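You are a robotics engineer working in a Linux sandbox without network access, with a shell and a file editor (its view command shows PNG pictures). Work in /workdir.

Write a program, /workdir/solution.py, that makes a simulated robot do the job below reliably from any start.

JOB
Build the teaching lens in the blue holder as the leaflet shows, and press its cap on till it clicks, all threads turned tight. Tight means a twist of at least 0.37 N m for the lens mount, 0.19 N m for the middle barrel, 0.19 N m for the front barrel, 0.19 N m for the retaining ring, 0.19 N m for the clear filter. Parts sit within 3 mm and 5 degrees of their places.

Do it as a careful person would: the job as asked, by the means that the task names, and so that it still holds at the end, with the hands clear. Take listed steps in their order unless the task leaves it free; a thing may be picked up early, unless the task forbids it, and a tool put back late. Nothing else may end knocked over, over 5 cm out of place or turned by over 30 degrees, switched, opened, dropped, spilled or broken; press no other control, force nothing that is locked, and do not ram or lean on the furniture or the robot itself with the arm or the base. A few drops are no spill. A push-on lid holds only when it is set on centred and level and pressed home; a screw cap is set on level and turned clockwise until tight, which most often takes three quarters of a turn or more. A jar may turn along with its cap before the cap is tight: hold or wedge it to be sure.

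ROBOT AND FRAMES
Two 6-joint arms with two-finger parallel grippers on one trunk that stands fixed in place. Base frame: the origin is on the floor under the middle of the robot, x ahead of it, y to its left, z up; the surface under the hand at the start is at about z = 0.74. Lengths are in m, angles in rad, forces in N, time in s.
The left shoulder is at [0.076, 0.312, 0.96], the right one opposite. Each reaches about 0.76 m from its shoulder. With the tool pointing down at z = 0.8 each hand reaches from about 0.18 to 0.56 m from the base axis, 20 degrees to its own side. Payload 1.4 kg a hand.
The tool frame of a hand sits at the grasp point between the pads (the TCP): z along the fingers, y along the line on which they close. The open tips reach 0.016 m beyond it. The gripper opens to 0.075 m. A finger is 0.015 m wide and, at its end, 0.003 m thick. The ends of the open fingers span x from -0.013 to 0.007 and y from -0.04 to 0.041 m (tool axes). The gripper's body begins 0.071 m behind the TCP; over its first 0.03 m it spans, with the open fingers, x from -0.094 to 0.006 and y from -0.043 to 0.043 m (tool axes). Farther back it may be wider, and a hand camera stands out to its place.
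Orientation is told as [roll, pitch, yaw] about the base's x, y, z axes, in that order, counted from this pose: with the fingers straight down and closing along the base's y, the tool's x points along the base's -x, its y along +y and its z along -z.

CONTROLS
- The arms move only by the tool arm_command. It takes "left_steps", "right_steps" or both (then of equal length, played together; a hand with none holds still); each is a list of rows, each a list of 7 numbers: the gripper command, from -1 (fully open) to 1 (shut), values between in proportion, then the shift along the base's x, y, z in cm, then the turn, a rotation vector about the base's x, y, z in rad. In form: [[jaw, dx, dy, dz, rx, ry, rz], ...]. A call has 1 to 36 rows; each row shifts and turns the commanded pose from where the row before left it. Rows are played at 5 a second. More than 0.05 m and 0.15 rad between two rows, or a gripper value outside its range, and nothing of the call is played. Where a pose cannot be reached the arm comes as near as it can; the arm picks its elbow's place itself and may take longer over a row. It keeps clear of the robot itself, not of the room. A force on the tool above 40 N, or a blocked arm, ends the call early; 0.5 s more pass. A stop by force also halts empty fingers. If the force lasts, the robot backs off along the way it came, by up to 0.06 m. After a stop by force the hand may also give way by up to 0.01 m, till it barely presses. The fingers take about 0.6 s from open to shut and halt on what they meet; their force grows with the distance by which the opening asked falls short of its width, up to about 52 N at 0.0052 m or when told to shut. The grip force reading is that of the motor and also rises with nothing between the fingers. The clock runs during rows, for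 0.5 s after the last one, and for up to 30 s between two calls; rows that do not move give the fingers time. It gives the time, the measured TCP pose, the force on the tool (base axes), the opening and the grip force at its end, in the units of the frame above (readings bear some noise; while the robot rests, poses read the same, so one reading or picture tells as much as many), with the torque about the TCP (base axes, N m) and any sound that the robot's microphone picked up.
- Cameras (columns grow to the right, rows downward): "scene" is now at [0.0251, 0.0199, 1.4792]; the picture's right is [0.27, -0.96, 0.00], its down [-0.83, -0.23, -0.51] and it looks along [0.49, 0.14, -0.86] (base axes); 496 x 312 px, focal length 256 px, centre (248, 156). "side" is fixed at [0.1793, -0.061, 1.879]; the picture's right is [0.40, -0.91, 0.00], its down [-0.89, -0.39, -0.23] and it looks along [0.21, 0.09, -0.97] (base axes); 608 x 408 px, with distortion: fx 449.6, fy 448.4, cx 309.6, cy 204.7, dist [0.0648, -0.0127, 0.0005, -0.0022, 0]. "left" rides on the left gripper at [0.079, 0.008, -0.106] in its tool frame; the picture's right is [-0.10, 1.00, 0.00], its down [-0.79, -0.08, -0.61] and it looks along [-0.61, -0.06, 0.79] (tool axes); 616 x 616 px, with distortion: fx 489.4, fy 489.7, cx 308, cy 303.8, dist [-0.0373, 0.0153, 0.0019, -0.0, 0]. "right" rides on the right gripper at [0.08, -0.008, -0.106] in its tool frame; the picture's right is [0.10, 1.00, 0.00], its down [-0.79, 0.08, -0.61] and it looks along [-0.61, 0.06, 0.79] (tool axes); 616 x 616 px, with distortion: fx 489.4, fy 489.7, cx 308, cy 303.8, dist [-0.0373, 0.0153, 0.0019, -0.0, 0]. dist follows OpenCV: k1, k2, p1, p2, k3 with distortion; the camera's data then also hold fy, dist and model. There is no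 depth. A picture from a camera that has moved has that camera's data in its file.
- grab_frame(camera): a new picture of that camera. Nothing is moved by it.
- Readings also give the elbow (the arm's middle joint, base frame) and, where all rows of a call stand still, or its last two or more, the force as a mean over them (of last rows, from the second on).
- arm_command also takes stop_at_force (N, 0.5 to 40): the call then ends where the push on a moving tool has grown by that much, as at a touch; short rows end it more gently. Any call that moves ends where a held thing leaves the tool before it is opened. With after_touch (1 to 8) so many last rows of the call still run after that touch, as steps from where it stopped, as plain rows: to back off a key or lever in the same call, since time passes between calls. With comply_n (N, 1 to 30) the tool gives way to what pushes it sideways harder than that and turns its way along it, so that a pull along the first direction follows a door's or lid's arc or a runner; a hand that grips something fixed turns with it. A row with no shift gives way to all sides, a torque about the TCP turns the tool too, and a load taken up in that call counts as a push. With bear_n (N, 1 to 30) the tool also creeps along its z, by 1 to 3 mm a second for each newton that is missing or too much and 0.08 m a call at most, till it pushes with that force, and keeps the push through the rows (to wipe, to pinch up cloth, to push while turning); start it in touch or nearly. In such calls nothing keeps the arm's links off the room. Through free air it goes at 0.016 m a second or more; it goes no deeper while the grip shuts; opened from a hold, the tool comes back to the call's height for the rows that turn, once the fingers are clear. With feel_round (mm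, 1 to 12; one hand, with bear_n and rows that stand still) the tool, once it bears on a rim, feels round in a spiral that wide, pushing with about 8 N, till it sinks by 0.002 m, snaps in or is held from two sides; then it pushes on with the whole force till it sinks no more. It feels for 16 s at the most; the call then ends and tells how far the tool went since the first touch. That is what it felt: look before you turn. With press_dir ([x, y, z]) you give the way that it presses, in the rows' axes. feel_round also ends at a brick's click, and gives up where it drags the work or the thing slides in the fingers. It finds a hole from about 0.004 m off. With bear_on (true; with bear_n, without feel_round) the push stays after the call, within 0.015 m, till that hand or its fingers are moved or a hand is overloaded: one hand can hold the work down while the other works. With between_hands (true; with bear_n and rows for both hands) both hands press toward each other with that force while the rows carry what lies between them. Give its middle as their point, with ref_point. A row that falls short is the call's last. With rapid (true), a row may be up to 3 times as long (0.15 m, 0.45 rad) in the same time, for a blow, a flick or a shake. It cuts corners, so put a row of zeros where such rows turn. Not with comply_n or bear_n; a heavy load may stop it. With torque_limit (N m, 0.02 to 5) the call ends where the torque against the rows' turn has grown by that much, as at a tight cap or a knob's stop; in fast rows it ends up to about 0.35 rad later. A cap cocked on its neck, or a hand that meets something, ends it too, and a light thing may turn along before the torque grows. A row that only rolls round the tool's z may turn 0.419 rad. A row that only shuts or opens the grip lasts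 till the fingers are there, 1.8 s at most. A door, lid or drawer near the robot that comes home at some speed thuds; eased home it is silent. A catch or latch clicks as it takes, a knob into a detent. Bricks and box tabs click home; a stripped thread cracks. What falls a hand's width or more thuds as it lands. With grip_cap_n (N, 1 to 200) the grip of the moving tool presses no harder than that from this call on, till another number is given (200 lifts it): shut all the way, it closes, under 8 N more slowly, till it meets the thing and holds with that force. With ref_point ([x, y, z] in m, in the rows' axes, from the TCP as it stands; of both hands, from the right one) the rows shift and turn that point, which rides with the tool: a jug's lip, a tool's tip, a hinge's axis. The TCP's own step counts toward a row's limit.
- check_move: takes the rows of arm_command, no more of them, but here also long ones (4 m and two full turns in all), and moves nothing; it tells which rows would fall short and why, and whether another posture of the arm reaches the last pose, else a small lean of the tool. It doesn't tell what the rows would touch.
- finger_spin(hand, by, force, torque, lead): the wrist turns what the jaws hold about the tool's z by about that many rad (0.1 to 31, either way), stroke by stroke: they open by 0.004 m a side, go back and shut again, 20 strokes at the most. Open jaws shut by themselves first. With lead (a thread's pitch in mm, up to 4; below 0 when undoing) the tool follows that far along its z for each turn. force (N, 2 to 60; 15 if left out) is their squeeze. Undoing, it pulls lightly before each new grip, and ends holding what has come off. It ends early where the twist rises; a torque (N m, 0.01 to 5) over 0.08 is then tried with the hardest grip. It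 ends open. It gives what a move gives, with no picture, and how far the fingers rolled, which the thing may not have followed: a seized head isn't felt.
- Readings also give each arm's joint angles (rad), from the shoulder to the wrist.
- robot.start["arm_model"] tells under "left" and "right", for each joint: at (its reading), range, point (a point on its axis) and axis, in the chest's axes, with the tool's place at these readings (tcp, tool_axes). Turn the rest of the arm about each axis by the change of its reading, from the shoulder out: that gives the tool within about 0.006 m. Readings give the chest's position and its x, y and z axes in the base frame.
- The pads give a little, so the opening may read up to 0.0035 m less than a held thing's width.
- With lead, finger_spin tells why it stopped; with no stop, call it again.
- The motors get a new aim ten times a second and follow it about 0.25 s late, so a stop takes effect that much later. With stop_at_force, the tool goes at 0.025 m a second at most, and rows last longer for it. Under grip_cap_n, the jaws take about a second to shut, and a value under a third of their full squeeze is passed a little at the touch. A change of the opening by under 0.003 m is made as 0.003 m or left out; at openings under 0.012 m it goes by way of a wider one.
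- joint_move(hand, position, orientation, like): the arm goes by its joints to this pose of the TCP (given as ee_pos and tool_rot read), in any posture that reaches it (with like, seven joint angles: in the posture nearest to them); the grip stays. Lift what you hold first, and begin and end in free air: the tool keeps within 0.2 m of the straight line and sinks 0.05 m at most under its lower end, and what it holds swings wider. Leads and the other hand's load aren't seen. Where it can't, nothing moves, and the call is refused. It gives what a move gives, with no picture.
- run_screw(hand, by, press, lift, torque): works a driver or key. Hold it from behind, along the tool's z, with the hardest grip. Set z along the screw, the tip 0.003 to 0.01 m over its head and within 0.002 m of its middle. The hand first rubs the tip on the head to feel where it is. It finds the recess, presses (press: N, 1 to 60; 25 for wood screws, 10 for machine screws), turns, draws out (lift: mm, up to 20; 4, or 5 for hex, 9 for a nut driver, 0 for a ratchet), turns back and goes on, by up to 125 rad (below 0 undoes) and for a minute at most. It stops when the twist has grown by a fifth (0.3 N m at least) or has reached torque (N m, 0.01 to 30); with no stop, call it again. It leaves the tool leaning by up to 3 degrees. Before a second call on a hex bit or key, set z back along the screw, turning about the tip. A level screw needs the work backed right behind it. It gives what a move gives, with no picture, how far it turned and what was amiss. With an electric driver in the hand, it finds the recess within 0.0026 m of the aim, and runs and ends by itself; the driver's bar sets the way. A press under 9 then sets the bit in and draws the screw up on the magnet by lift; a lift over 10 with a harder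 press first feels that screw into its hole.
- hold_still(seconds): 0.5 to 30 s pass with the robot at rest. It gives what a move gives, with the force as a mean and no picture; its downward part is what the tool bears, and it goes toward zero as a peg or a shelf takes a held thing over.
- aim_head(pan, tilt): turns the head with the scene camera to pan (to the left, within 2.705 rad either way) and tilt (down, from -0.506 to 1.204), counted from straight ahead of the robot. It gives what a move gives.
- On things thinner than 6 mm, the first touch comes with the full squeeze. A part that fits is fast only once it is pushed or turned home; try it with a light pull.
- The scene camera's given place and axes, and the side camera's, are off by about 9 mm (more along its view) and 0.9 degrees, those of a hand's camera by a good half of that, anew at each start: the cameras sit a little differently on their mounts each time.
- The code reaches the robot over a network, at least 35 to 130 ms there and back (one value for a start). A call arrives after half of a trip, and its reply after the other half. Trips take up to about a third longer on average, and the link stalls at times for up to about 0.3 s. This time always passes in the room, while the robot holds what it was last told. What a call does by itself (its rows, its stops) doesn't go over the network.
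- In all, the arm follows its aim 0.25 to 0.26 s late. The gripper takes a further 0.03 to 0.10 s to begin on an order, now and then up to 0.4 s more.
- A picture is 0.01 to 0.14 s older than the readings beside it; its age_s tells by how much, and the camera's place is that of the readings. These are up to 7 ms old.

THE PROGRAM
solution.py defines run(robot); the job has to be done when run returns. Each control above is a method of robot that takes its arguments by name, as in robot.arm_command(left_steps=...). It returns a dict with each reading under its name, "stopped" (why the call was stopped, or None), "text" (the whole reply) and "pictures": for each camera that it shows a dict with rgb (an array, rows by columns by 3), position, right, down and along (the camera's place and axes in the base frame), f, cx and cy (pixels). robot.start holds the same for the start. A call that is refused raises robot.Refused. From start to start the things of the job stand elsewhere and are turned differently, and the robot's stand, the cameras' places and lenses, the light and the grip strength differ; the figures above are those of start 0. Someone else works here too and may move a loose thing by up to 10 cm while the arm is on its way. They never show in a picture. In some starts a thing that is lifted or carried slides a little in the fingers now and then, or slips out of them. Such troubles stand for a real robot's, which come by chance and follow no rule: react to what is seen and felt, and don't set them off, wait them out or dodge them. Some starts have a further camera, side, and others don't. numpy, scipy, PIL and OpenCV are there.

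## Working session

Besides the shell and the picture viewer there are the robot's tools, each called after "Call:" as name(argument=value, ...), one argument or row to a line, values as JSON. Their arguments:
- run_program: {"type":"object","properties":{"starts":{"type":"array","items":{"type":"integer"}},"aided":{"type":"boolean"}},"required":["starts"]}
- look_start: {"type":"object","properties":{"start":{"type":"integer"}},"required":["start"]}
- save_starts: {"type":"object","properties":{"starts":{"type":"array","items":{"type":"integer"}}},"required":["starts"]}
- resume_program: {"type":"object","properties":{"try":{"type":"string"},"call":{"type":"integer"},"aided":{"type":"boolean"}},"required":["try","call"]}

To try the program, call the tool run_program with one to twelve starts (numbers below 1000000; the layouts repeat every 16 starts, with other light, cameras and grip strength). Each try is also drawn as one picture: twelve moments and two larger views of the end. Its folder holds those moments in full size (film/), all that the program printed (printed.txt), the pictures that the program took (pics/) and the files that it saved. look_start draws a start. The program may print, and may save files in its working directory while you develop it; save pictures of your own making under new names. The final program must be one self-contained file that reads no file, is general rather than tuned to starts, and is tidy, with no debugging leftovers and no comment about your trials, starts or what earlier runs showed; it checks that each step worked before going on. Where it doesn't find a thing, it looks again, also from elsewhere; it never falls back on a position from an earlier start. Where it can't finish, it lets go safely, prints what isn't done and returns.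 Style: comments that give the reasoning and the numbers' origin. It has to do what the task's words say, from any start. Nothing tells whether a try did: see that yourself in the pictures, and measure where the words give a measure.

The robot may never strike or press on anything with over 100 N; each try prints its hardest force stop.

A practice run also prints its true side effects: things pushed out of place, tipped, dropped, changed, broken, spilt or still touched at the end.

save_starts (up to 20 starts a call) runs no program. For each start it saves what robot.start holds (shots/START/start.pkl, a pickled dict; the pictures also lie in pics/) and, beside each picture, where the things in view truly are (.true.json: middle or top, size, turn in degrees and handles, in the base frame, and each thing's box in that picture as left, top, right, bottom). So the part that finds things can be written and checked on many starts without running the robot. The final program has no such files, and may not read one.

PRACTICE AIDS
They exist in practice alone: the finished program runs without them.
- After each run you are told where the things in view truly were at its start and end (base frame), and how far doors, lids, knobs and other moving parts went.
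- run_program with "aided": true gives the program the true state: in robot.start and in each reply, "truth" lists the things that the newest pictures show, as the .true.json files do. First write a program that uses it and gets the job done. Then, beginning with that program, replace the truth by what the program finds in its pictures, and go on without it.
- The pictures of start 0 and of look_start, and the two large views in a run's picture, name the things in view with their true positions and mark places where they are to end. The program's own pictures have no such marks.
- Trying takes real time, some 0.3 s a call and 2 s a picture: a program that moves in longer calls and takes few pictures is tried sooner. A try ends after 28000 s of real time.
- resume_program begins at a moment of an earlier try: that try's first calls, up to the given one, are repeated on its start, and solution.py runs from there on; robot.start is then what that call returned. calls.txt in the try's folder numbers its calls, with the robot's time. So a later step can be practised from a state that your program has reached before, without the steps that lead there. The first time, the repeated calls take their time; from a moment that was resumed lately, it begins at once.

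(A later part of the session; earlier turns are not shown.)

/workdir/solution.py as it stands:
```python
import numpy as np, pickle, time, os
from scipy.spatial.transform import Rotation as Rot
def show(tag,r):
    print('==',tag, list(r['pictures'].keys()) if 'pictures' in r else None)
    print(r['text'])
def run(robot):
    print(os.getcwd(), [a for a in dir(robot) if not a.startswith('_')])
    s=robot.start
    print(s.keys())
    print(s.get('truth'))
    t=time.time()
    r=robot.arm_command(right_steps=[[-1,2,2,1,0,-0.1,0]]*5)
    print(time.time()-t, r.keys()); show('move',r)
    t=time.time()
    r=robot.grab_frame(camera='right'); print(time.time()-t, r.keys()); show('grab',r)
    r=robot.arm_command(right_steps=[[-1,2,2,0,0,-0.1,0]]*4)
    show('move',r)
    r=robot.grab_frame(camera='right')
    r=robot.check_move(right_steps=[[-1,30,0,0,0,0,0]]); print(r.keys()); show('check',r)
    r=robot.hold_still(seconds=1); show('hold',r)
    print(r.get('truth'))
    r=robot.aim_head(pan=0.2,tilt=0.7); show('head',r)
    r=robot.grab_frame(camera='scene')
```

```bash
cd /workdir; cat > dev/kin.py <<'EOF'
import numpy as np, pickle, time, math
from scipy.spatial.transform import Rotation as Rot
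np.set_printoptions(precision=4,suppress=True,linewidth=170)
DOWN=np.diag([-1.,1,-1])
def rotv(v): return Rot.from_rotvec(v).as_matrix()
def logr(R): return Rot.from_matrix(R).as_rotvec()
def aim(yaw,tilt): return rotv([0,0,yaw])@rotv([0,-tilt,0])@DOWN
Q0=np.array([0,0,np.pi/2,np.pi/2,np.pi/2,0])
PTS=np.array([[0.06,0,0.96],[0.08,0,0.96],[0.08,0,1.224],[0.325,0,1.284],[0.325,0,1.21],[0.325,0,1.1747]])
TCP0=np.array([0.281,0,1.0437])
LIM=np.array([[-2.58309,3.01942],[-1.53589,2.05949],[0.03491,3.05433],[-1.53589,1.53589],[0.03491,3.10669],[-2.05949,2.05949]])
SG={'left':1,'right':-1}
def axes(h):
    s=SG[h]; return np.array([[0,0,-s],[0,1,0],[0,1,0],[0,1,0],[s,0,0],[0,0,s]],float)
def _r(a,t):
    c,s=math.cos(t),math.sin(t);x,y,z=a;C=1-c
    return np.array([[c+x*x*C,x*y*C-z*s,x*z*C+y*s],[y*x*C+z*s,c+y*y*C,y*z*C-x*s],[z*x*C-y*s,z*y*C+x*s,c+z*z*C]])
def fk(h,q,full=False):
    off=np.array([0,0.3*SG[h],0]);A=axes(h);R=np.eye(3);t=np.zeros(3);P=[];W=[];Rs=[]
    for i in range(6):
        p=PTS[i]+off;P.append(R@p+t);W.append(R@A[i])
        r=_r(A[i],q[i]-Q0[i]);t=t+R@(p-r@p);R=R@r;Rs.append((R,t))
    p=R@(TCP0+off)+t
    return (p,R@DOWN,np.array(P),np.array(W),Rs) if full else (p,R@DOWN)
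def ik(h,p,R):
    s=SG[h]
    w=p+R@np.array([-0.044,0,-0.1663])-np.array([0.06,0.3*s,0.96])
    a=math.atan2(w[1],w[0]);r=math.hypot(w[0],w[1])
    M=_r((0,0,1),-a)@R@DOWN    # = Ry(pitch) Rx(b) Rz(c)
    b=-math.asin(M[1,2]);pitch=math.atan2(M[0,2],M[2,2]);c=math.atan2(M[1,0],M[1,1])
    x=r-0.02+0.074*math.sin(pitch);z=w[2]+0.074*math.cos(pitch)
    L1,L2=0.264,math.hypot(.245,.06);d=math.hypot(x,z)
    ce=(d*d-L1*L1-L2*L2)/(2*L1*L2)
    if abs(ce)>1: return None
    e=math.acos(ce);q1=math.atan2(x,z)-math.atan2(L2*math.sin(e),L1+L2*ce)
    q2=e-math.atan2(.245,.06)+np.pi/2
    q3=pitch-q1-(q2-np.pi/2)+np.pi/2
    return np.array([-s*a,q1,q2,q3,np.pi/2+s*b,s*c])
def ok(h,p,R,m=0.03,el=0.45):
    q=ik(h,p,R)
    return q is not None and np.all(q>LIM[:,0]+m) and np.all(q<LIM[:,1]-m) and q[2]>el
class Arm:
    def __init__(s,rb,h):
        s.rb=rb;s.h=h;s.jaw=-1;s.p,s.R=s.pose()
    def pose(s):
        r=s.rb.last;return np.array(r[s.h+'_ee_pos']),Rot.from_euler('xyz',r[s.h+'_tool_rot']).as_matrix()@DOWN
    def q(s): return np.array(s.rb.last[s.h+'_joint angles'])[[0,1,3,4,5,6]]
    def rows(s,rows,**k):
        return s.rb.call('arm_command',**{s.h+'_steps':[[float(x) for x in r] for r in rows]},**k)
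    def go(s,p,R=None,step=0.035,astep=0.12,rest=0,**k):
        p=np.array(p,float);R=s.R if R is None else R
        d=p-s.p;w=logr(R@s.R.T);n=max(1,int(np.ceil(max(np.linalg.norm(d)/step,np.linalg.norm(w)/astep))))
        rows=[[s.jaw,*(d/n*100),*(w/n)]]*n+[[s.jaw,0,0,0,0,0,0]]*rest
        while rows:
            r=s.rows(rows[:36],**k);rows=rows[36:]
            if r['stopped']:
                print('STOP',r['stopped']);s.p,s.R=s.pose();return r
        s.p,s.R=p,R;return r
    def grip(s,j,n=1,**k):
        s.jaw=j;return s.rows([[j,0,0,0,0,0,0]]*n,**k)
    def err(s):
        p,R=s.pose();return np.r_[(p-s.p)*1000,np.degrees(logr(R@s.R.T))].round(2)
    def show(s,tag=''):
        r=s.rb.last;h=s.h
        print(tag,'#%d t=%.1f'%(s.rb.n,r['clock']),'p',s.pose()[0],'err',s.err(),'F',r[h+'_force'],r.get(h+'_mean force',''),'T',r[h+'_ft_torque'],'op',r[h+'_opening'],r[h+'_finger_force'],r['stopped'] or '',{k:v for k,v in r.items() if k not in s.rb.std})
class RB:
    def __init__(s,robot):
        s.robot=robot;s.last=robot.start;s.log=[];s.n=0;s.truth={};s.note(robot.start)
        s.std=set(robot.start)|{h+x for h in SG for x in('_mean force'," joints allow a turn about the tool's z of")}
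    def note(s,r):
        for t in r.get('truth') or []: s.truth[t['name']]=t
    def call(s,name,**k):
        r=getattr(s.robot,name)(**k);s.n+=1;s.note(r)
        if 'clock' in r: s.last=r
        return r
    def pic(s,cam,tag=''):
        r=s.call('grab_frame',camera=cam);p=r['pictures'][cam]
        s.log.append(dict(cam=cam,tag=tag,n=s.n,pic=p,read={k:v for k,v in s.last.items() if k not in('pictures','text','truth')},truth=dict(s.truth)))
        return p
    def save(s): pickle.dump(s.log,open('log.pkl','wb'))
EOF
cat > dev/t3.py <<'EOF'
from kin import *
for s in range(3):
  d=pickle.load(open(f'/workdir/shots/{s}/start.pkl','rb'))
  for h in SG:
    q=np.array(d[h+'_joint angles'])[[0,1,3,4,5,6]];p,R=fk(h,q);print(p-d[h+'_ee_pos'],ik(h,p,R)-q)
q=np.array([0.855,1.016,0.351,1.108,2.196,0.632]);p,R=fk('right',q);print(p,ik('right',p,R))
for z in (0.76,0.80,0.85,0.90,0.93):
  print('z',z,' cols yaw',list(range(0,181,15)))
  for t in (-45,-30,-15,0,10,15,20,25,30,40,50,60):
    row=[]
    for y in range(0,181,15):
        b=0
        for d in np.arange(0.3,0.8,0.005):
            if ok('left',np.array([0.06+d,0.3,z]),aim(np.radians(y),np.radians(t))): b=d
        row.append(b)
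    print('%4d'%t,' '.join('%.3f'%b for b in row))
EOF
cd dev; python3 t3.py
```

```text
[-0. -0.  0.] [ 0.  0. -0.  0.  0.  0.]
[ 0.0001  0.0003 -0.0001] [ 0.  0. -0.  0.  0.  0.]
[-0.0001  0.0003  0.    ] [ 0. -0.  0.  0.  0.  0.]
[-0.     -0.     -0.0001] [-0. -0. -0.  0.  0. -0.]
[0.0003 0.0001 0.0002] [ 0. -0.  0.  0.  0.  0.]
[-0.0001 -0.0001  0.0002] [-0. -0.  0. -0.  0. -0.]
[0.5    0.0897 1.0094] [0.855 1.016 0.351 1.108 2.196 0.632]
z 0.76  cols yaw [0, 15, 30, 45, 60, 75, 90, 105, 120, 135, 150, 165, 180]
 -45 0.000 0.000 0.000 0.325 0.365 0.425 0.485 0.545 0.610 0.320 0.000 0.000 0.000
 -30 0.350 0.355 0.370 0.395 0.430 0.465 0.505 0.550 0.595 0.000 0.000 0.000 0.000
 -15 0.425 0.430 0.435 0.450 0.470 0.495 0.520 0.550 0.575 0.000 0.000 0.000 0.000
   0 0.485 0.485 0.490 0.495 0.505 0.515 0.525 0.540 0.550 0.000 0.000 0.000 0.000
  10 0.525 0.525 0.530 0.530 0.530 0.530 0.530 0.530 0.000 0.000 0.000 0.000 0.000
  15 0.550 0.550 0.545 0.545 0.540 0.535 0.530 0.525 0.000 0.000 0.000 0.000 0.000
  20 0.570 0.570 0.565 0.560 0.550 0.540 0.530 0.515 0.000 0.000 0.000 0.000 0.000
  25 0.590 0.590 0.585 0.575 0.560 0.545 0.525 0.510 0.000 0.000 0.000 0.000 0.000
  30 0.610 0.610 0.600 0.585 0.570 0.545 0.525 0.500 0.000 0.000 0.000 0.000 0.000
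  40 0.650 0.645 0.635 0.615 0.585 0.550 0.515 0.000 0.000 0.000 0.000 0.000 0.000
  50 0.685 0.680 0.665 0.640 0.605 0.555 0.505 0.000 0.000 0.000 0.000 0.000 0.000
  60 0.715 0.710 0.690 0.665 0.620 0.555 0.000 0.000 0.000 0.000 0.000 0.000 0.000
z 0.8  cols yaw [0, 15, 30, 45, 60, 75, 90, 105, 120, 135, 150, 165, 180]
 -45 0.000 0.000 0.000 0.310 0.355 0.415 0.490 0.550 0.610 0.320 0.000 0.000 0.000
 -30 0.335 0.340 0.355 0.380 0.420 0.460 0.505 0.550 0.595 0.000 0.000 0.000 0.000
 -15 0.415 0.420 0.430 0.445 0.465 0.490 0.515 0.545 0.570 0.000 0.000 0.000 0.000
   0 0.480 0.480 0.485 0.495 0.500 0.510 0.525 0.535 0.545 0.000 0.000 0.000 0.000
  10 0.520 0.520 0.525 0.525 0.525 0.525 0.525 0.525 0.000 0.000 0.000 0.000 0.000
  15 0.545 0.545 0.540 0.540 0.535 0.530 0.525 0.520 0.000 0.000 0.000 0.000 0.000
  20 0.565 0.565 0.560 0.555 0.545 0.535 0.525 0.510 0.000 0.000 0.000 0.000 0.000
  25 0.585 0.585 0.580 0.570 0.555 0.540 0.520 0.505 0.000 0.000 0.000 0.000 0.000
  30 0.610 0.605 0.595 0.585 0.565 0.540 0.520 0.490 0.000 0.000 0.000 0.000 0.000
  40 0.650 0.645 0.630 0.610 0.585 0.550 0.510 0.000 0.000 0.000 0.000 0.000 0.000
  50 0.685 0.680 0.665 0.640 0.600 0.550 0.500 0.000 0.000 0.000 0.000 0.000 0.000
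  60 0.715 0.710 0.695 0.665 0.620 0.555 0.000 0.000 0.000 0.000 0.000 0.000 0.000
z 0.85  cols yaw [0, 15, 30, 45, 60, 75, 90, 105, 120, 135, 150, 165, 180]
 -45 0.000 0.000 0.000 0.000 0.325 0.395 0.480 0.545 0.610 0.320 0.000 0.000 0.000
 -30 0.305 0.310 0.325 0.355 0.395 0.445 0.500 0.545 0.590 0.000 0.000 0.000 0.000
 -15 0.390 0.395 0.405 0.425 0.450 0.480 0.510 0.535 0.565 0.000 0.000 0.000 0.000
   0 0.470 0.470 0.475 0.480 0.490 0.500 0.510 0.525 0.535 0.000 0.000 0.000 0.000
  10 0.510 0.510 0.510 0.510 0.510 0.515 0.515 0.510 0.000 0.000 0.000 0.000 0.000
  15 0.535 0.530 0.530 0.525 0.525 0.520 0.515 0.505 0.000 0.000 0.000 0.000 0.000
  20 0.555 0.555 0.550 0.540 0.535 0.525 0.510 0.495 0.000 0.000 0.000 0.000 0.000
  25 0.575 0.575 0.570 0.560 0.545 0.525 0.510 0.485 0.000 0.000 0.000 0.000 0.000
  30 0.600 0.595 0.585 0.575 0.555 0.530 0.505 0.470 0.000 0.000 0.000 0.000 0.000
  40 0.640 0.635 0.625 0.605 0.575 0.540 0.495 0.000 0.000 0.000 0.000 0.000 0.000
  50 0.680 0.675 0.660 0.630 0.595 0.545 0.480 0.000 0.000 0.000 0.000 0.000 0.000
  60 0.715 0.710 0.690 0.660 0.615 0.545 0.000 0.000 0.000 0.000 0.000 0.000 0.000
z 0.9  cols yaw [0, 15, 30, 45, 60, 75, 90, 105, 120, 135, 150, 165, 180]
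 -45 0.000 0.000 0.000 0.000 0.000 0.350 0.455 0.540 0.600 0.320 0.000 0.000 0.000
 -30 0.000 0.000 0.000 0.310 0.355 0.410 0.475 0.530 0.575 0.000 0.000 0.000 0.000
 -15 0.355 0.360 0.370 0.390 0.420 0.450 0.485 0.520 0.550 0.000 0.000 0.000 0.000
   0 0.450 0.450 0.455 0.460 0.470 0.480 0.490 0.500 0.510 0.000 0.000 0.000 0.000
  10 0.495 0.495 0.495 0.495 0.495 0.495 0.490 0.485 0.000 0.000 0.000 0.000 0.000
  15 0.515 0.515 0.515 0.510 0.505 0.500 0.490 0.475 0.000 0.000 0.000 0.000 0.000
  20 0.540 0.535 0.535 0.525 0.515 0.505 0.485 0.460 0.000 0.000 0.000 0.000 0.000
  25 0.560 0.560 0.550 0.540 0.530 0.510 0.485 0.445 0.000 0.000 0.000 0.000 0.000
  30 0.585 0.580 0.570 0.555 0.540 0.515 0.480 0.430 0.000 0.000 0.000 0.000 0.000
  40 0.630 0.625 0.610 0.590 0.560 0.525 0.465 0.000 0.000 0.000 0.000 0.000 0.000
  50 0.670 0.665 0.650 0.620 0.580 0.530 0.440 0.000 0.000 0.000 0.000 0.000 0.000
  60 0.710 0.700 0.685 0.650 0.600 0.535 0.000 0.000 0.000 0.000 0.000 0.000 0.000
z 0.93  cols yaw [0, 15, 30, 45, 60, 75, 90, 105, 120, 135, 150, 165, 180]
 -45 0.000 0.000 0.000 0.000 0.000 0.305 0.430 0.530 0.595 0.320 0.000 0.000 0.000
 -30 0.000 0.000 0.000 0.000 0.315 0.380 0.455 0.520 0.565 0.000 0.000 0.000 0.000
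 -15 0.320 0.325 0.340 0.360 0.390 0.425 0.465 0.505 0.540 0.000 0.000 0.000 0.000
   0 0.425 0.430 0.430 0.440 0.445 0.460 0.470 0.480 0.490 0.000 0.000 0.000 0.000
  10 0.480 0.480 0.485 0.480 0.480 0.475 0.470 0.460 0.000 0.000 0.000 0.000 0.000
  15 0.505 0.505 0.500 0.500 0.490 0.480 0.465 0.445 0.000 0.000 0.000 0.000 0.000
  20 0.525 0.525 0.520 0.515 0.505 0.490 0.465 0.430 0.000 0.000 0.000 0.000 0.000
  25 0.550 0.545 0.540 0.530 0.515 0.495 0.460 0.415 0.000 0.000 0.000 0.000 0.000
  30 0.570 0.570 0.560 0.545 0.525 0.500 0.455 0.390 0.000 0.000 0.000 0.000 0.000
  40 0.620 0.615 0.600 0.580 0.550 0.510 0.435 0.000 0.000 0.000 0.000 0.000 0.000
  50 0.660 0.655 0.640 0.610 0.570 0.520 0.400 0.000 0.000 0.000 0.000 0.000 0.000
  60 0.700 0.695 0.675 0.645 0.595 0.525 0.000 0.000 0.000 0.000 0.000 0.000 0.000
```

```bash
cd /workdir; cat > dev/e2.py <<'EOF'
def run(robot):
    rb=RB(robot);A={h:Arm(rb,h) for h in SG}
    for h in SG: A[h].go([0.24,0.52*SG[h],0.96],aim(0.6*SG[h],0))
    rb.call('aim_head',pan=0.2,tilt=1.0);rb.pic('scene')
    T={k:np.array(v['centre']) for k,v in rb.truth.items() if k!='leaflet'}
    p=rb.log[-1]['pic'];im=p['rgb'].astype(int)
    import cv2
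    m=((im[...,2]-im[...,0]>35)&(im[...,2]-im[...,1]>15)).astype(np.uint8)
    n,l,st,ce=cv2.connectedComponentsWithStats(m);i=np.argmax(st[1:,4])+1
    r=(ce[i][0]-p['cx'])/p['f']*p['right']+(ce[i][1]-p['cy'])/p['f']*p['down']+p['along']
    T['holder']=p['position']+r*(0.755-p['position'][2])/r[2]
    print(T['holder'])
    for h in SG:
        a=A[h];sh=np.array([0.06,0.3*SG[h]])
        names=[k for k in T if (T[k][1]>-0.0)==(h=='left')]
        names.sort(key=lambda k:-SG[h]*math.atan2(T[k][1]-sh[1],T[k][0]-sh[0]))
        for k in names:
            c=T[k];az=math.atan2(c[1]-sh[1],c[0]-sh[0])
            for tilt,dy,ahead in ((-0.25,0,0.075),(0.1,0.5,0.065),(0.45,-0.4,0.07),(0.8,0,0.09)):
                R=aim(az+dy,tilt);p=c-R[:,2]*ahead
                if not ok(h,p,R): continue
                if np.linalg.norm(p-a.p)>0.12 and a.p[2]<0.85 and ok(h,a.p+[0,0,0.03],a.R): a.go(a.p+[0,0,0.03])
                a.go(p,R,rest=3);a.show(k);rb.pic(h,k)
        a.go([0.24,0.52*SG[h],0.96],aim(0.6*SG[h],0))
    rb.save()
EOF
cat dev/kin.py dev/e2.py > solution.py
```

```text
(no output)
```

Call:
run_program(
  starts=[13,14],
  aided=true,
)

```text
start 13: the program ran to its end; ended at 123 s after 86 calls; force stops 0; side effects: none; picture: runs/004_start13/film.png
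truly, at the start (base frame, m): small lens cell middle [0.473, 0.035, 0.752], turned -136.0 degrees; aperture ring middle [0.44, 0.179, 0.749], turned -70.0 degrees; iris unit middle [0.303, 0.279, 0.749], turned 143.0 degrees; flat lens cell middle [0.472, -0.27, 0.747], turned 57.0 degrees; focus ring middle [0.617, 0.248, 0.752], turned 66.0 degrees; large lens cell middle [0.569, 0.339, 0.75], turned 128.0 degrees; lens mount middle [0.461, 0.331, 0.757], turned 19.0 degrees; middle barrel middle [0.446, -0.147, 0.76], turned -59.0 degrees; front barrel middle [0.503, -0.051, 0.762], turned 65.0 degrees; retaining ring middle [0.541, -0.174, 0.751], turned -12.0 degrees; clear filter middle [0.648, 0.501, 0.745], turned -98.0 degrees; front cap middle [0.269, 0.127, 0.746], turned -141.0 degrees
truly, at the end (base frame, m): small lens cell middle [0.473, 0.035, 0.752], turned -136.0 degrees; aperture ring middle [0.44, 0.179, 0.749], turned -70.0 degrees; iris unit middle [0.303, 0.279, 0.749], turned 143.0 degrees; flat lens cell middle [0.472, -0.27, 0.747], turned 57.0 degrees; focus ring middle [0.617, 0.248, 0.752], turned 66.0 degrees; large lens cell middle [0.641, 0.308, 0.75], turned 126.0 degrees; lens mount middle [0.461, 0.331, 0.757], turned 19.0 degrees; middle barrel middle [0.446, -0.147, 0.76], turned -59.0 degrees; front barrel middle [0.503, -0.051, 0.762], turned 65.0 degrees; retaining ring middle [0.541, -0.174, 0.751], turned -12.0 degrees; clear filter middle [0.648, 0.501, 0.745], turned -98.0 degrees; front cap middle [0.269, 0.127, 0.746], turned -141.0 degrees
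-0.06] F [-0.3, 0.7, 0.2] [-0.8, 0.81, 0.06] T [0.0, -0.02, -0.01] op 0.075 0.1  {}
front cap #55 t=75.9 p [0.2617 0.1276 0.8091] err [-0.93 -0.63 -1.58  0.13  0.09 -0.14] F [1.0, -0.1, 0.2] [0.68, -0.14, -0.26] T [-0.01, 0.02, 0.0] op 0.075 0.1  {}
front cap #57 t=79.0 p [0.2543 0.1547 0.8066] err [-0.66  0.68 -2.43  0.05  0.03  0.14] F [0.5, -0.1, -0.6] [1.01, -0.7, -0.2] T [0.0, -0.01, -0.01] op 0.075 0.1  {}
flat lens cell #60 t=86.2 p [ 0.4664 -0.2743  0.8128] err [-0.15 -0.78  1.12  0.03  0.16 -0.09] F [-1.0, 0.0, 0.7] [-1.98, 0.08, 0.1] T [0.01, 0.02, 0.0] op 0.075 0.1  {}
flat lens cell #62 t=89.3 p [ 0.443  -0.2609  0.8077] err [-0.17 -0.69 -2.33 -0.1   0.52 -0.11] F [1.0, -0.1, -0.4] [0.89, 0.14, -0.28] T [-0.01, 0.0, 0.03] op 0.075 0.0  {}
flat lens cell #64 t=91.6 p [ 0.4086 -0.2737  0.8083] err [ 0.99  0.99 -1.4  -0.04  0.51 -0.38] F [0.9, 0.4, -0.6] [0.55, 0.45, -0.63] T [0.0, 0.02, -0.01] op 0.075 0.1  {}
retaining ring #67 t=95.5 p [ 0.5378 -0.1771  0.8167] err [ 1.52  1.35  1.02 -0.09 -0.24 -0.03] F [1.4, -0.6, 0.4] [0.8, 0.25, -0.12] T [0.0, -0.02, -0.01] op 0.075 0.1  {}
retaining ring #69 t=98.9 p [ 0.5112 -0.1683  0.811 ] err [ 0.33  1.34 -3.03 -0.11  0.71  0.06] F [0.6, 1.0, -0.3] [1.25, 0.29, -0.09] T [0.02, -0.02, 0.01] op 0.075 0.1  {}
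retaining ring #71 t=101.2 p [ 0.4786 -0.1889  0.8126] err [ 0.05  1.46 -1.1  -0.03  0.11 -0.18] F [0.6, 0.2, -0.4] [1.25, 0.6, -0.82] T [-0.06, 0.03, 0.0] op 0.075 0.0  {}
middle barrel #73 t=104.2 p [ 0.4422 -0.1516  0.8246] err [ 0.35  0.39 -0.08  0.29 -0.1  -0.35] F [0.7, -0.6, 0.1] [-1.35, -0.82, 0.18] T [-0.03, -0.03, -0.02] op 0.075 0.1  {}
middle barrel #75 t=107.3 p [ 0.4154 -0.1462  0.8206] err [-0.16  0.11 -2.43  0.16  0.28 -0.12] F [0.2, 0.5, -0.6] [1.34, 0.39, -0.4] T [0.0, -0.02, 0.01] op 0.075 0.1  {}
middle barrel #77 t=109.6 p [ 0.3876 -0.1698  0.8208] err [ 1.62  0.99 -1.9  -0.08  0.21 -0.25] F [0.5, -0.4, -0.8] [1.05, 0.63, -0.72] T [0.0, 0.0, -0.03] op 0.075 0.0  {}
front barrel #80 t=113.3 p [ 0.5017 -0.0569  0.8295] err [ 2.14 -0.4   2.82  0.24 -0.15 -0.29] F [1.8, 0.4, -0.1] [-0.39, -0.65, 0.28] T [-0.04, 0.06, 0.02] op 0.075 0.0  {}
front barrel #82 t=116.5 p [ 0.4726 -0.0547  0.8206] err [-0.14 -0.29 -4.43 -0.15  0.44  0.  ] F [-0.4, -0.3, -1.2] [0.62, 0.34, -0.18] T [0.03, -0.01, 0.03] op 0.075 0.0  {}
front barrel #84 t=118.9 p [ 0.4455 -0.0819  0.8203] err [-1.22  0.73 -4.4  -0.36  0.32 -0.17] F [0.6, -0.2, -0.5] [1.23, 0.78, -0.57] T [-0.01, 0.01, -0.03] op 0.075 0.1  {}

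start 14: the program ran to its end; ended at 128 s after 96 calls; force stops 0; side effects: none; picture: runs/004_start14/film.png
truly, at the start (base frame, m): small lens cell middle [0.424, 0.2, 0.752], turned 112.0 degrees; aperture ring middle [0.415, 0.34, 0.749], turned -3.0 degrees; iris unit middle [0.363, 0.527, 0.749], turned 15.0 degrees; flat lens cell middle [0.479, -0.199, 0.747], turned 12.0 degrees; focus ring middle [0.578, 0.036, 0.752], turned 171.0 degrees; large lens cell middle [0.519, 0.261, 0.75], turned 164.0 degrees; lens mount middle [0.349, 0.241, 0.757], turned 1.0 degrees; middle barrel middle [0.357, -0.194, 0.76], turned -3.0 degrees; front barrel middle [0.424, -0.085, 0.762], turned -38.0 degrees; retaining ring middle [0.568, -0.128, 0.751], turned -76.0 degrees; clear filter middle [0.396, 0.114, 0.745], turned -73.0 degrees; front cap middle [0.593, 0.158, 0.746], turned -164.0 degrees
truly, at the end (base frame, m): small lens cell middle [0.424, 0.2, 0.752], turned 112.0 degrees; aperture ring middle [0.431, 0.408, 0.749], turned -3.0 degrees; iris unit middle [0.363, 0.527, 0.749], turned 15.0 degrees; flat lens cell middle [0.479, -0.199, 0.747], turned 12.0 degrees; focus ring middle [0.578, 0.036, 0.752], turned 171.0 degrees; large lens cell middle [0.519, 0.261, 0.75], turned 164.0 degrees; lens mount middle [0.349, 0.241, 0.757], turned 1.0 degrees; middle barrel middle [0.357, -0.194, 0.76], turned -3.0 degrees; front barrel middle [0.424, -0.085, 0.762], turned -38.0 degrees; retaining ring middle [0.568, -0.128, 0.751], turned -76.0 degrees; clear filter middle [0.396, 0.114, 0.745], turned -73.0 degrees; front cap middle [0.593, 0.158, 0.746], turned -164.0 degrees
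 0.17  0.66] F [0.0, 0.7, 0.1] [0.82, -0.34, -0.28] T [0.0, 0.04, -0.01] op 0.075 0.0  {}
clear filter #66 t=87.0 p [0.3403 0.149  0.8047] err [ 0.78  3.73 -3.    0.05  0.5  -0.06] F [0.7, 0.4, -1.0] [0.77, -0.34, -0.56] T [-0.04, 0.02, 0.01] op 0.075 0.1  {}
flat lens cell #69 t=93.9 p [ 0.4776 -0.2011  0.8113] err [ 3.41  2.26 -0.38 -0.27 -0.47 -0.25] F [-0.8, -0.1, 0.3] [-1.85, -0.41, 0.19] T [0.0, -0.03, -0.01] op 0.075 0.0  {}
flat lens cell #71 t=97.0 p [ 0.4492 -0.194   0.8092] err [ 0.24  0.05 -0.83 -0.07  0.19  0.03] F [1.1, 0.1, -0.2] [2.17, 0.68, -0.54] T [0.0, 0.04, -0.01] op 0.075 0.1  {}
flat lens cell #73 t=99.3 p [ 0.4174 -0.213   0.8076] err [ 1.16  1.13 -2.1  -0.11  0.45 -0.15] F [0.6, 0.3, -0.8] [0.53, 0.46, -0.49] T [0.01, -0.04, -0.02] op 0.075 0.0  {}
retaining ring #76 t=102.3 p [ 0.5387 -0.1241  0.8158] err [ 1.07  1.66  1.77  0.24 -0.25 -0.07] F [-1.2, -0.6, 0.0] [-1.77, -0.75, 0.32] T [0.02, -0.03, 0.06] op 0.075 0.1  {}
retaining ring #78 t=104.5 p [ 0.5066 -0.1478  0.8106] err [-0.25  0.9  -3.1  -0.28  0.57 -0.11] F [0.7, -0.7, -0.1] [0.98, 0.83, -0.51] T [0.01, 0.0, 0.02] op 0.075 0.0  {}
middle barrel #81 t=108.4 p [ 0.3754 -0.1885  0.8312] err [ 0.92 -0.74 -1.47  0.04 -0.11 -0.05] F [-0.5, 0.6, 0.3] [-0.2, -0.19, 0.04] T [0.01, -0.02, -0.03] op 0.075 0.1  {}
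middle barrel #83 t=111.0 p [ 0.3521 -0.1983  0.8229] err [-0.58  0.54 -1.78 -0.17  0.15 -0.16] F [-1.2, 0.4, -0.1] [0.63, 0.3, -0.18] T [-0.02, -0.01, 0.04] op 0.075 0.0  {}
middle barrel #85 t=114.1 p [ 0.3255 -0.1926  0.8221] err [-1.1  -0.34 -0.93  0.03  0.46  0.07] F [0.6, 0.2, -0.1] [1.46, 0.32, -0.34] T [-0.03, -0.01, 0.04] op 0.075 0.0  {}
middle barrel #87 t=115.5 p [ 0.3086 -0.204   0.8224] err [ 12.41  11.7   -0.3   -1.54   9.67 -10.82] F [0.5, 0.3, 0.0]  T [0.0, 0.0, -0.01] op 0.075 0.1  {'right hand out of reach, approached as far as the arm can': "row 4 (row 4: the arm would meet the robot's body; short by 0.007 m and 0.105 rad)"}
front barrel #90 t=119.3 p [ 0.4346 -0.081   0.8267] err [ 13.92   9.57   0.02 -10.71  -0.12  -9.55] F [-0.8, -0.7, -0.3] [-0.63, -0.35, 0.1] T [0.02, 0.02, 0.02] op 0.075 0.0  {}
front barrel #92 t=122.4 p [ 0.4063 -0.0771  0.8224] err [ 12.48  11.95  -2.63  -3.5    9.47 -10.49] F [1.4, -0.4, -0.2] [1.0, 0.58, -0.04] T [0.0, 0.02, -0.02] op 0.075 0.1  {}
front barrel #94 t=124.6 p [ 0.382  -0.1049  0.823 ] err [ 13.59  12.93  -1.7   -3.51   9.38 -10.99] F [1.2, 0.8, -0.2] [0.51, 0.94, -0.09] T [0.01, 0.01, -0.03] op 0.075 0.0  {}
```

```bash
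cd /workdir; ls runs; cut -c1-220 runs/*start13/printed.txt | head -30
```

```text
002_start3
003_start0
004_start13
004_start14
[0.5253 0.2384 0.755 ]
clear filter #5 t=9.3 p [0.5883 0.4801 0.8116] err [ 1.39 -0.02  3.9  -0.06 -0.08 -0.05] F [-0.9, -0.4, 0.4] [-1.31, -0.3, 0.35] T [-0.03, 0.01, -0.03] op 0.075 0.1  {}
lens mount #8 t=12.9 p [0.4559 0.3278 0.8239] err [0.34 0.34 2.22 0.13 0.01 0.17] F [-0.5, -0.2, 0.1] [-1.64, -0.17, 0.23] T [0.04, 0.0, 0.02] op 0.075 0.2  {}
lens mount #10 t=16.1 p [0.4313 0.3408 0.8195] err [-0.83  0.14 -0.53 -0.04  0.2  -0.17] F [0.0, 0.3, -0.2] [1.14, -0.12, -0.1] T [0.01, 0.01, -0.01] op 0.075 0.0  {}
lens mount #12 t=18.5 p [0.3953 0.3259 0.82  ] err [-1.33 -0.12  0.3  -0.39  0.31 -0.21] F [0.1, 1.0, -0.6] [0.9, 0.27, -0.67] T [0.04, 0.04, 0.01] op 0.075 0.1  {}
large lens cell #15 t=22.2 p [0.5652 0.3347 0.8184] err [ 1.64 -0.76  3.72  0.18 -0.7  -0.17] F [2.1, 0.3, 0.3] [-0.96, -0.18, 0.44] T [-0.01, -0.01, 0.01] op 0.075 0.1  {}
large lens cell #17 t=25.3 p [0.5399 0.3505 0.8099] err [-0.23  1.82 -3.13 -0.01  0.3  -0.02] F [1.0, -0.8, -0.4] [1.23, 0.07, -0.43] T [0.03, 0.02, 0.0] op 0.075 0.1  {}
large lens cell #19 t=27.7 p [0.5033 0.3355 0.8112] err [-1.33  1.43 -1.5  -0.41  0.08 -0.21] F [-0.4, 0.2, -0.2] [0.74, 0.19, -0.5] T [0.02, 0.0, -0.01] op 0.075 0.0  {}
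iris unit #22 t=31.6 p [0.3231 0.2798 0.8226] err [ 1.61  2.4   0.93 -0.14 -0.33 -0.02] F [-0.5, 0.7, 0.4] [-1.19, 0.35, 0.11] T [0.0, 0.01, 0.0] op 0.075 0.0  {}
iris unit #24 t=34.2 p [0.2972 0.2758 0.814 ] err [ 0.14 -0.59  0.32 -0.3   0.12  0.16] F [0.0, -0.7, -0.1] [0.84, 0.45, 0.01] T [-0.04, 0.0, -0.05] op 0.075 0.1  {}
iris unit #26 t=37.3 p [0.2771 0.294  0.8125] err [ 1.02  0.77  0.47  0.   -0.   -0.05] F [-0.4, -0.8, 0.6] [0.75, -0.33, -0.41] T [0.03, -0.04, 0.0] op 0.075 0.0  {}
focus ring #29 t=41.5 p [0.5895 0.2656 0.8192] err [-0.68  3.19  4.17 -0.24 -0.13 -0.13] F [-0.1, 0.4, -0.2] [-1.56, 0.0, 0.19] T [-0.01, -0.02, -0.01] op 0.075 0.0  {}
focus ring #31 t=43.8 p [0.552  0.2558 0.811 ] err [-0.72  1.8  -3.7  -0.31  0.55 -0.25] F [0.9, 0.0, -0.2] [1.75, -0.12, -0.91] T [0.03, 0.03, -0.01] op 0.075 0.2  {}
holder #33 t=46.5 p [0.5181 0.2363 0.8213] err [-1.18  0.2   1.62 -0.15 -0.24 -0.05] F [-1.3, -0.6, 0.8] [-2.52, 0.06, 0.2] T [0.01, 0.0, -0.03] op 0.075 0.2  {}
holder #35 t=49.6 p [0.4979 0.2534 0.8157] err [-1.18 -0.47 -2.33 -0.09  0.25  0.16] F [0.1, 0.5, -0.4] [1.86, -0.09, -0.23] T [0.03, -0.01, 0.01] op 0.075 0.1  {}
holder #37 t=52.2 p [0.4613 0.2489 0.8173] err [-0.03  2.   -0.4  -0.23  0.43 -0.31] F [0.5, -1.1, -1.0] [1.12, 0.3, -0.59] T [0.0, 0.06, 0.01] op 0.075 0.1  {}
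aperture ring #39 t=54.9 p [0.4341 0.18   0.8145] err [ 0.47  2.24  0.82 -0.02 -0.47  0.23] F [-0.6, 0.0, -0.4] [-0.99, 0.79, 0.03] T [-0.01, -0.01, -0.04] op 0.075 0.0  {}
aperture ring #41 t=58.0 p [0.4159 0.1991 0.8101] err [-0.98  0.29 -1.93 -0.16  0.29 -0.13] F [0.9, 0.3, 0.1] [1.58, -0.47, -0.1] T [0.0, 0.02, 0.01] op 0.075 0.0  {}
aperture ring #43 t=60.4 p [0.3776 0.1998 0.8107] err [-0.88  1.21 -1.   -0.21  0.25 -0.1 ] F [0.9, -0.5, -0.4] [1.17, -0.25, -0.29] T [0.02, 0.0, -0.03] op 0.075 0.1  {}
small lens cell #46 t=64.0 p [0.4669 0.0375 0.8172] err [ 0.37  2.04  0.52 -0.02 -0.34  0.03] F [-1.0, 0.2, -0.5] [-2.59, 1.31, -0.05] T [0.02, -0.02, 0.01] op 0.075 0.0  {}
small lens cell #48 t=67.1 p [0.4545 0.0604 0.8121] err [-1.3   0.28 -2.93  0.23  0.28  0.04] F [0.0, 0.2, 0.1] [-0.09, -0.14, -0.21] T [0.02, -0.01, -0.03] op 0.075 0.1  {}
small lens cell #50 t=69.4 p [0.419  0.0707 0.8124] err [ 0.34  0.83 -2.3   0.05  0.38  0.04] F [0.8, 0.6, -0.4] [0.72, -0.03, -0.15] T [0.0, 0.0, 0.0] op 0.075 0.1  {}
front cap #53 t=73.4 p [0.2844 0.115  0.8192] err [ 1.11 -0.17  0.53 -0.23 -0.11 -0.06] F [-0.3, 0.7, 0.2] [-0.8, 0.81, 0.06] T [0.0, -0.02, -0.01] op 0.075 0.1  {}
front cap #55 t=75.9 p [0.2617 0.1276 0.8091] err [-0.93 -0.63 -1.58  0.13  0.09 -0.14] F [1.0, -0.1, 0.2] [0.68, -0.14, -0.26] T [-0.01, 0.02, 0.0] op 0.075 0.1  {}
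front cap #57 t=79.0 p [0.2543 0.1547 0.8066] err [-0.66  0.68 -2.43  0.05  0.03  0.14] F [0.5, -0.1, -0.6] [1.01, -0.7, -0.2] T [0.0, -0.01, -0.01] op 0.075 0.1  {}
flat lens cell #60 t=86.2 p [ 0.4664 -0.2743  0.8128] err [-0.15 -0.78  1.12  0.03  0.16 -0.09] F [-1.0, 0.0, 0.7] [-1.98, 0.08, 0.1] T [0.01, 0.02, 0.0] op 0.075 0.1  {}
flat lens cell #62 t=89.3 p [ 0.443  -0.2609  0.8077] err [-0.17 -0.69 -2.33 -0.1   0.52 -0.11] F [1.0, -0.1, -0.4] [0.89, 0.14, -0.28] T [-0.01, 0.0, 0.03] op 0.075 0.0  {}
flat lens cell #64 t=91.6 p [ 0.4086 -0.2737  0.8083] err [ 0.99  0.99 -1.4  -0.04  0.51 -0.38] F [0.9, 0.4, -0.6] [0.55, 0.45, -0.63] T [0.0, 0.02, -0.01] op 0.075 0.1  {}
retaining ring #67 t=95.5 p [ 0.5378 -0.1771  0.8167] err [ 1.52  1.35  1.02 -0.09 -0.24 -0.03] F [1.4, -0.6, 0.4] [0.8, 0.25, -0.12] T [0.0, -0.02, -0.01] op 0.075 0.1  {}
retaining ring #69 t=98.9 p [ 0.5112 -0.1683  0.811 ] err [ 0.33  1.34 -3.03 -0.11  0.71  0.06] F [0.6, 1.0, -0.3] [1.25, 0.29, -0.09] T [0.02, -0.02, 0.01] op 0.075 0.1  {}
```

```bash
cd /workdir; cat > dev/mont.py <<'EOF'
import pickle,cv2,numpy as np,sys
def montage(ims,cols,path,size=None):
    if size: ims=[cv2.resize(i,size,interpolation=cv2.INTER_CUBIC) for i in ims]
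    ims=list(ims)
    while len(ims)%cols: ims.append(np.zeros_like(ims[0]))
    cv2.imwrite(path,np.vstack([np.hstack(ims[i:i+cols]) for i in range(0,len(ims),cols)]))
def label(im,t):
    im=np.ascontiguousarray(im);cv2.putText(im,t,(3,14),0,0.5,(0,255,255),1);return im
EOF
cd dev; python3 -c "
from mont import *
L=pickle.load(open('../runs/004_start13/log.pkl','rb'))
ims=[label(e['pic']['rgb'][0:330,140:470,::-1][::-1,::-1],'%d %s'%(i,e['tag'])) for i,e in enumerate(L) if e['cam']!='scene']
montage(ims,7,'../v/a.png',(300,300))
"
```

```text
(no output)
```

View /workdir/v/a.png

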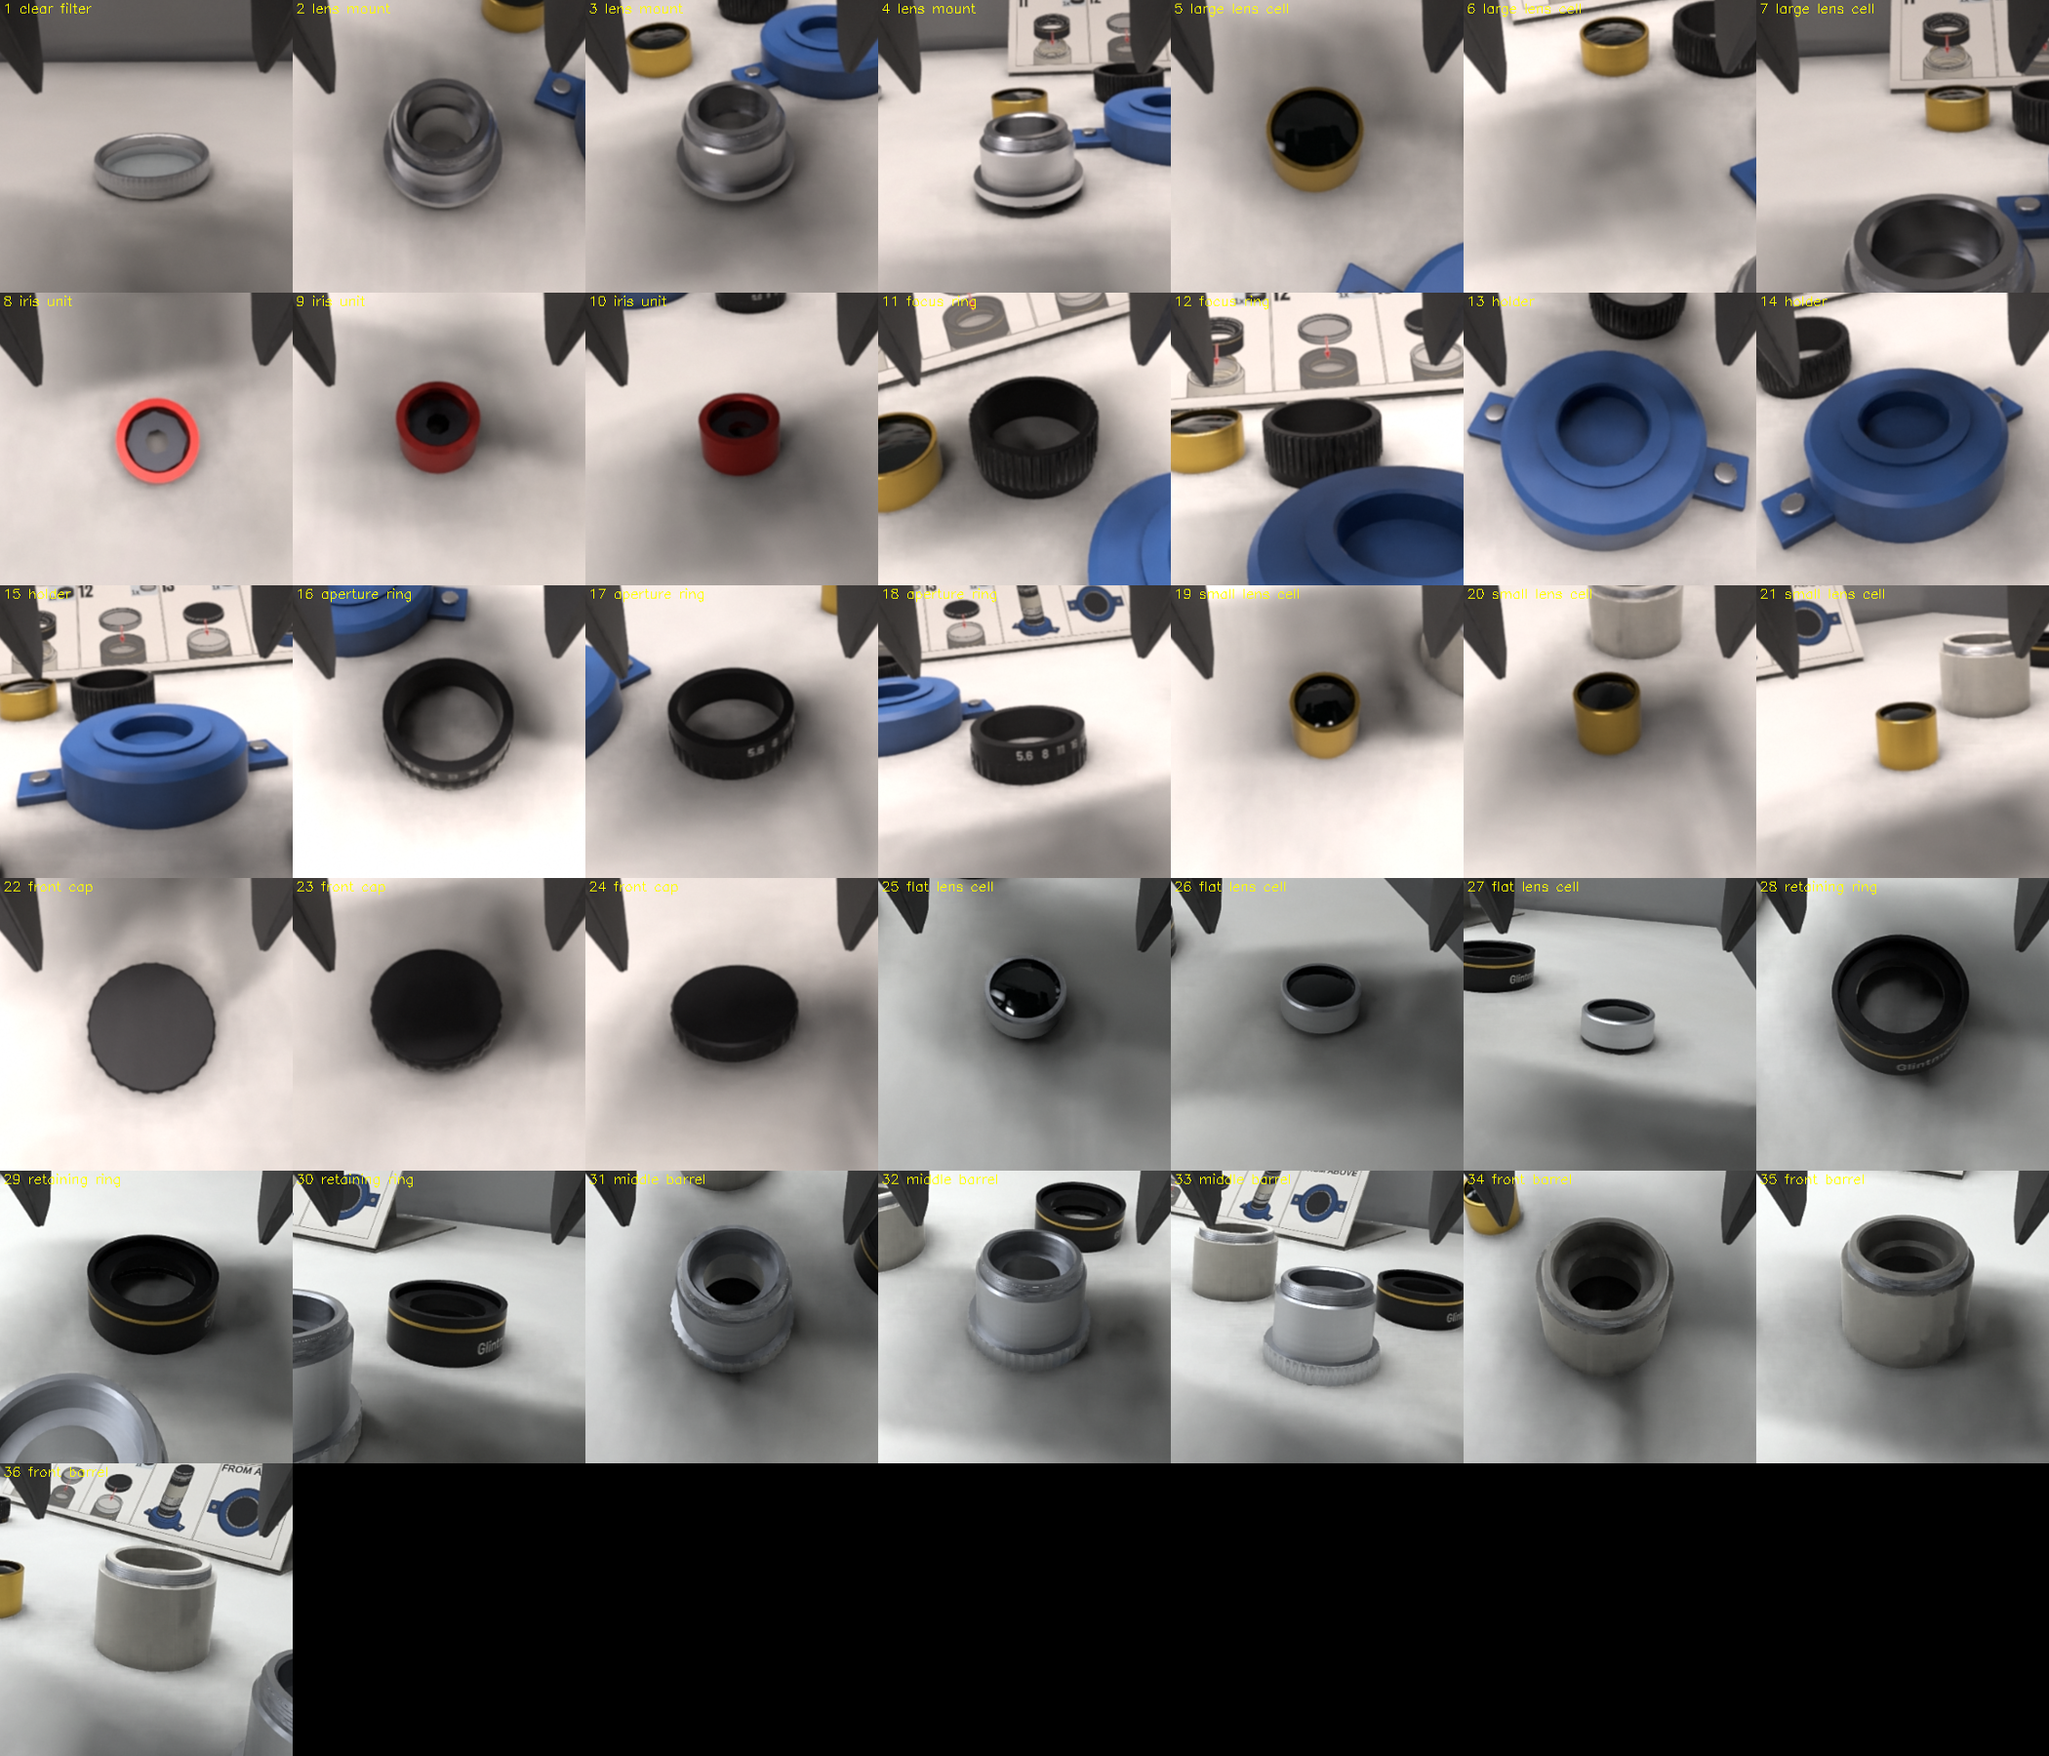

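```bash
cd /workdir/dev; python3 -c "
from mont import *
L=pickle.load(open('../runs/004_start13/log.pkl','rb'))
def crop(i,cx,cy,w=100,g=0.7):
    im=L[i]['pic']['rgb'][0:330,140:470,::-1][::-1,::-1]
    cx=int(cx*1.1);cy=int(cy*1.1)
    im=cv2.getRectSubPix(np.ascontiguousarray(im),(2*w,2*w),(cx,cy))
    return (255*(im/255.)**g).astype(np.uint8)
ims=[crop(2,152,148),crop(3,152,148),crop(4,152,165),crop(1,155,165),crop(31,152,130),crop(32,152,135),crop(33,152,155),crop(27,155,150),crop(34,145,130),crop(35,152,125),crop(36,155,145),crop(28,145,130,g=0.45)]
montage(ims,4,'../v/a.png',(520,520))
"
```

```text
(no output)
```

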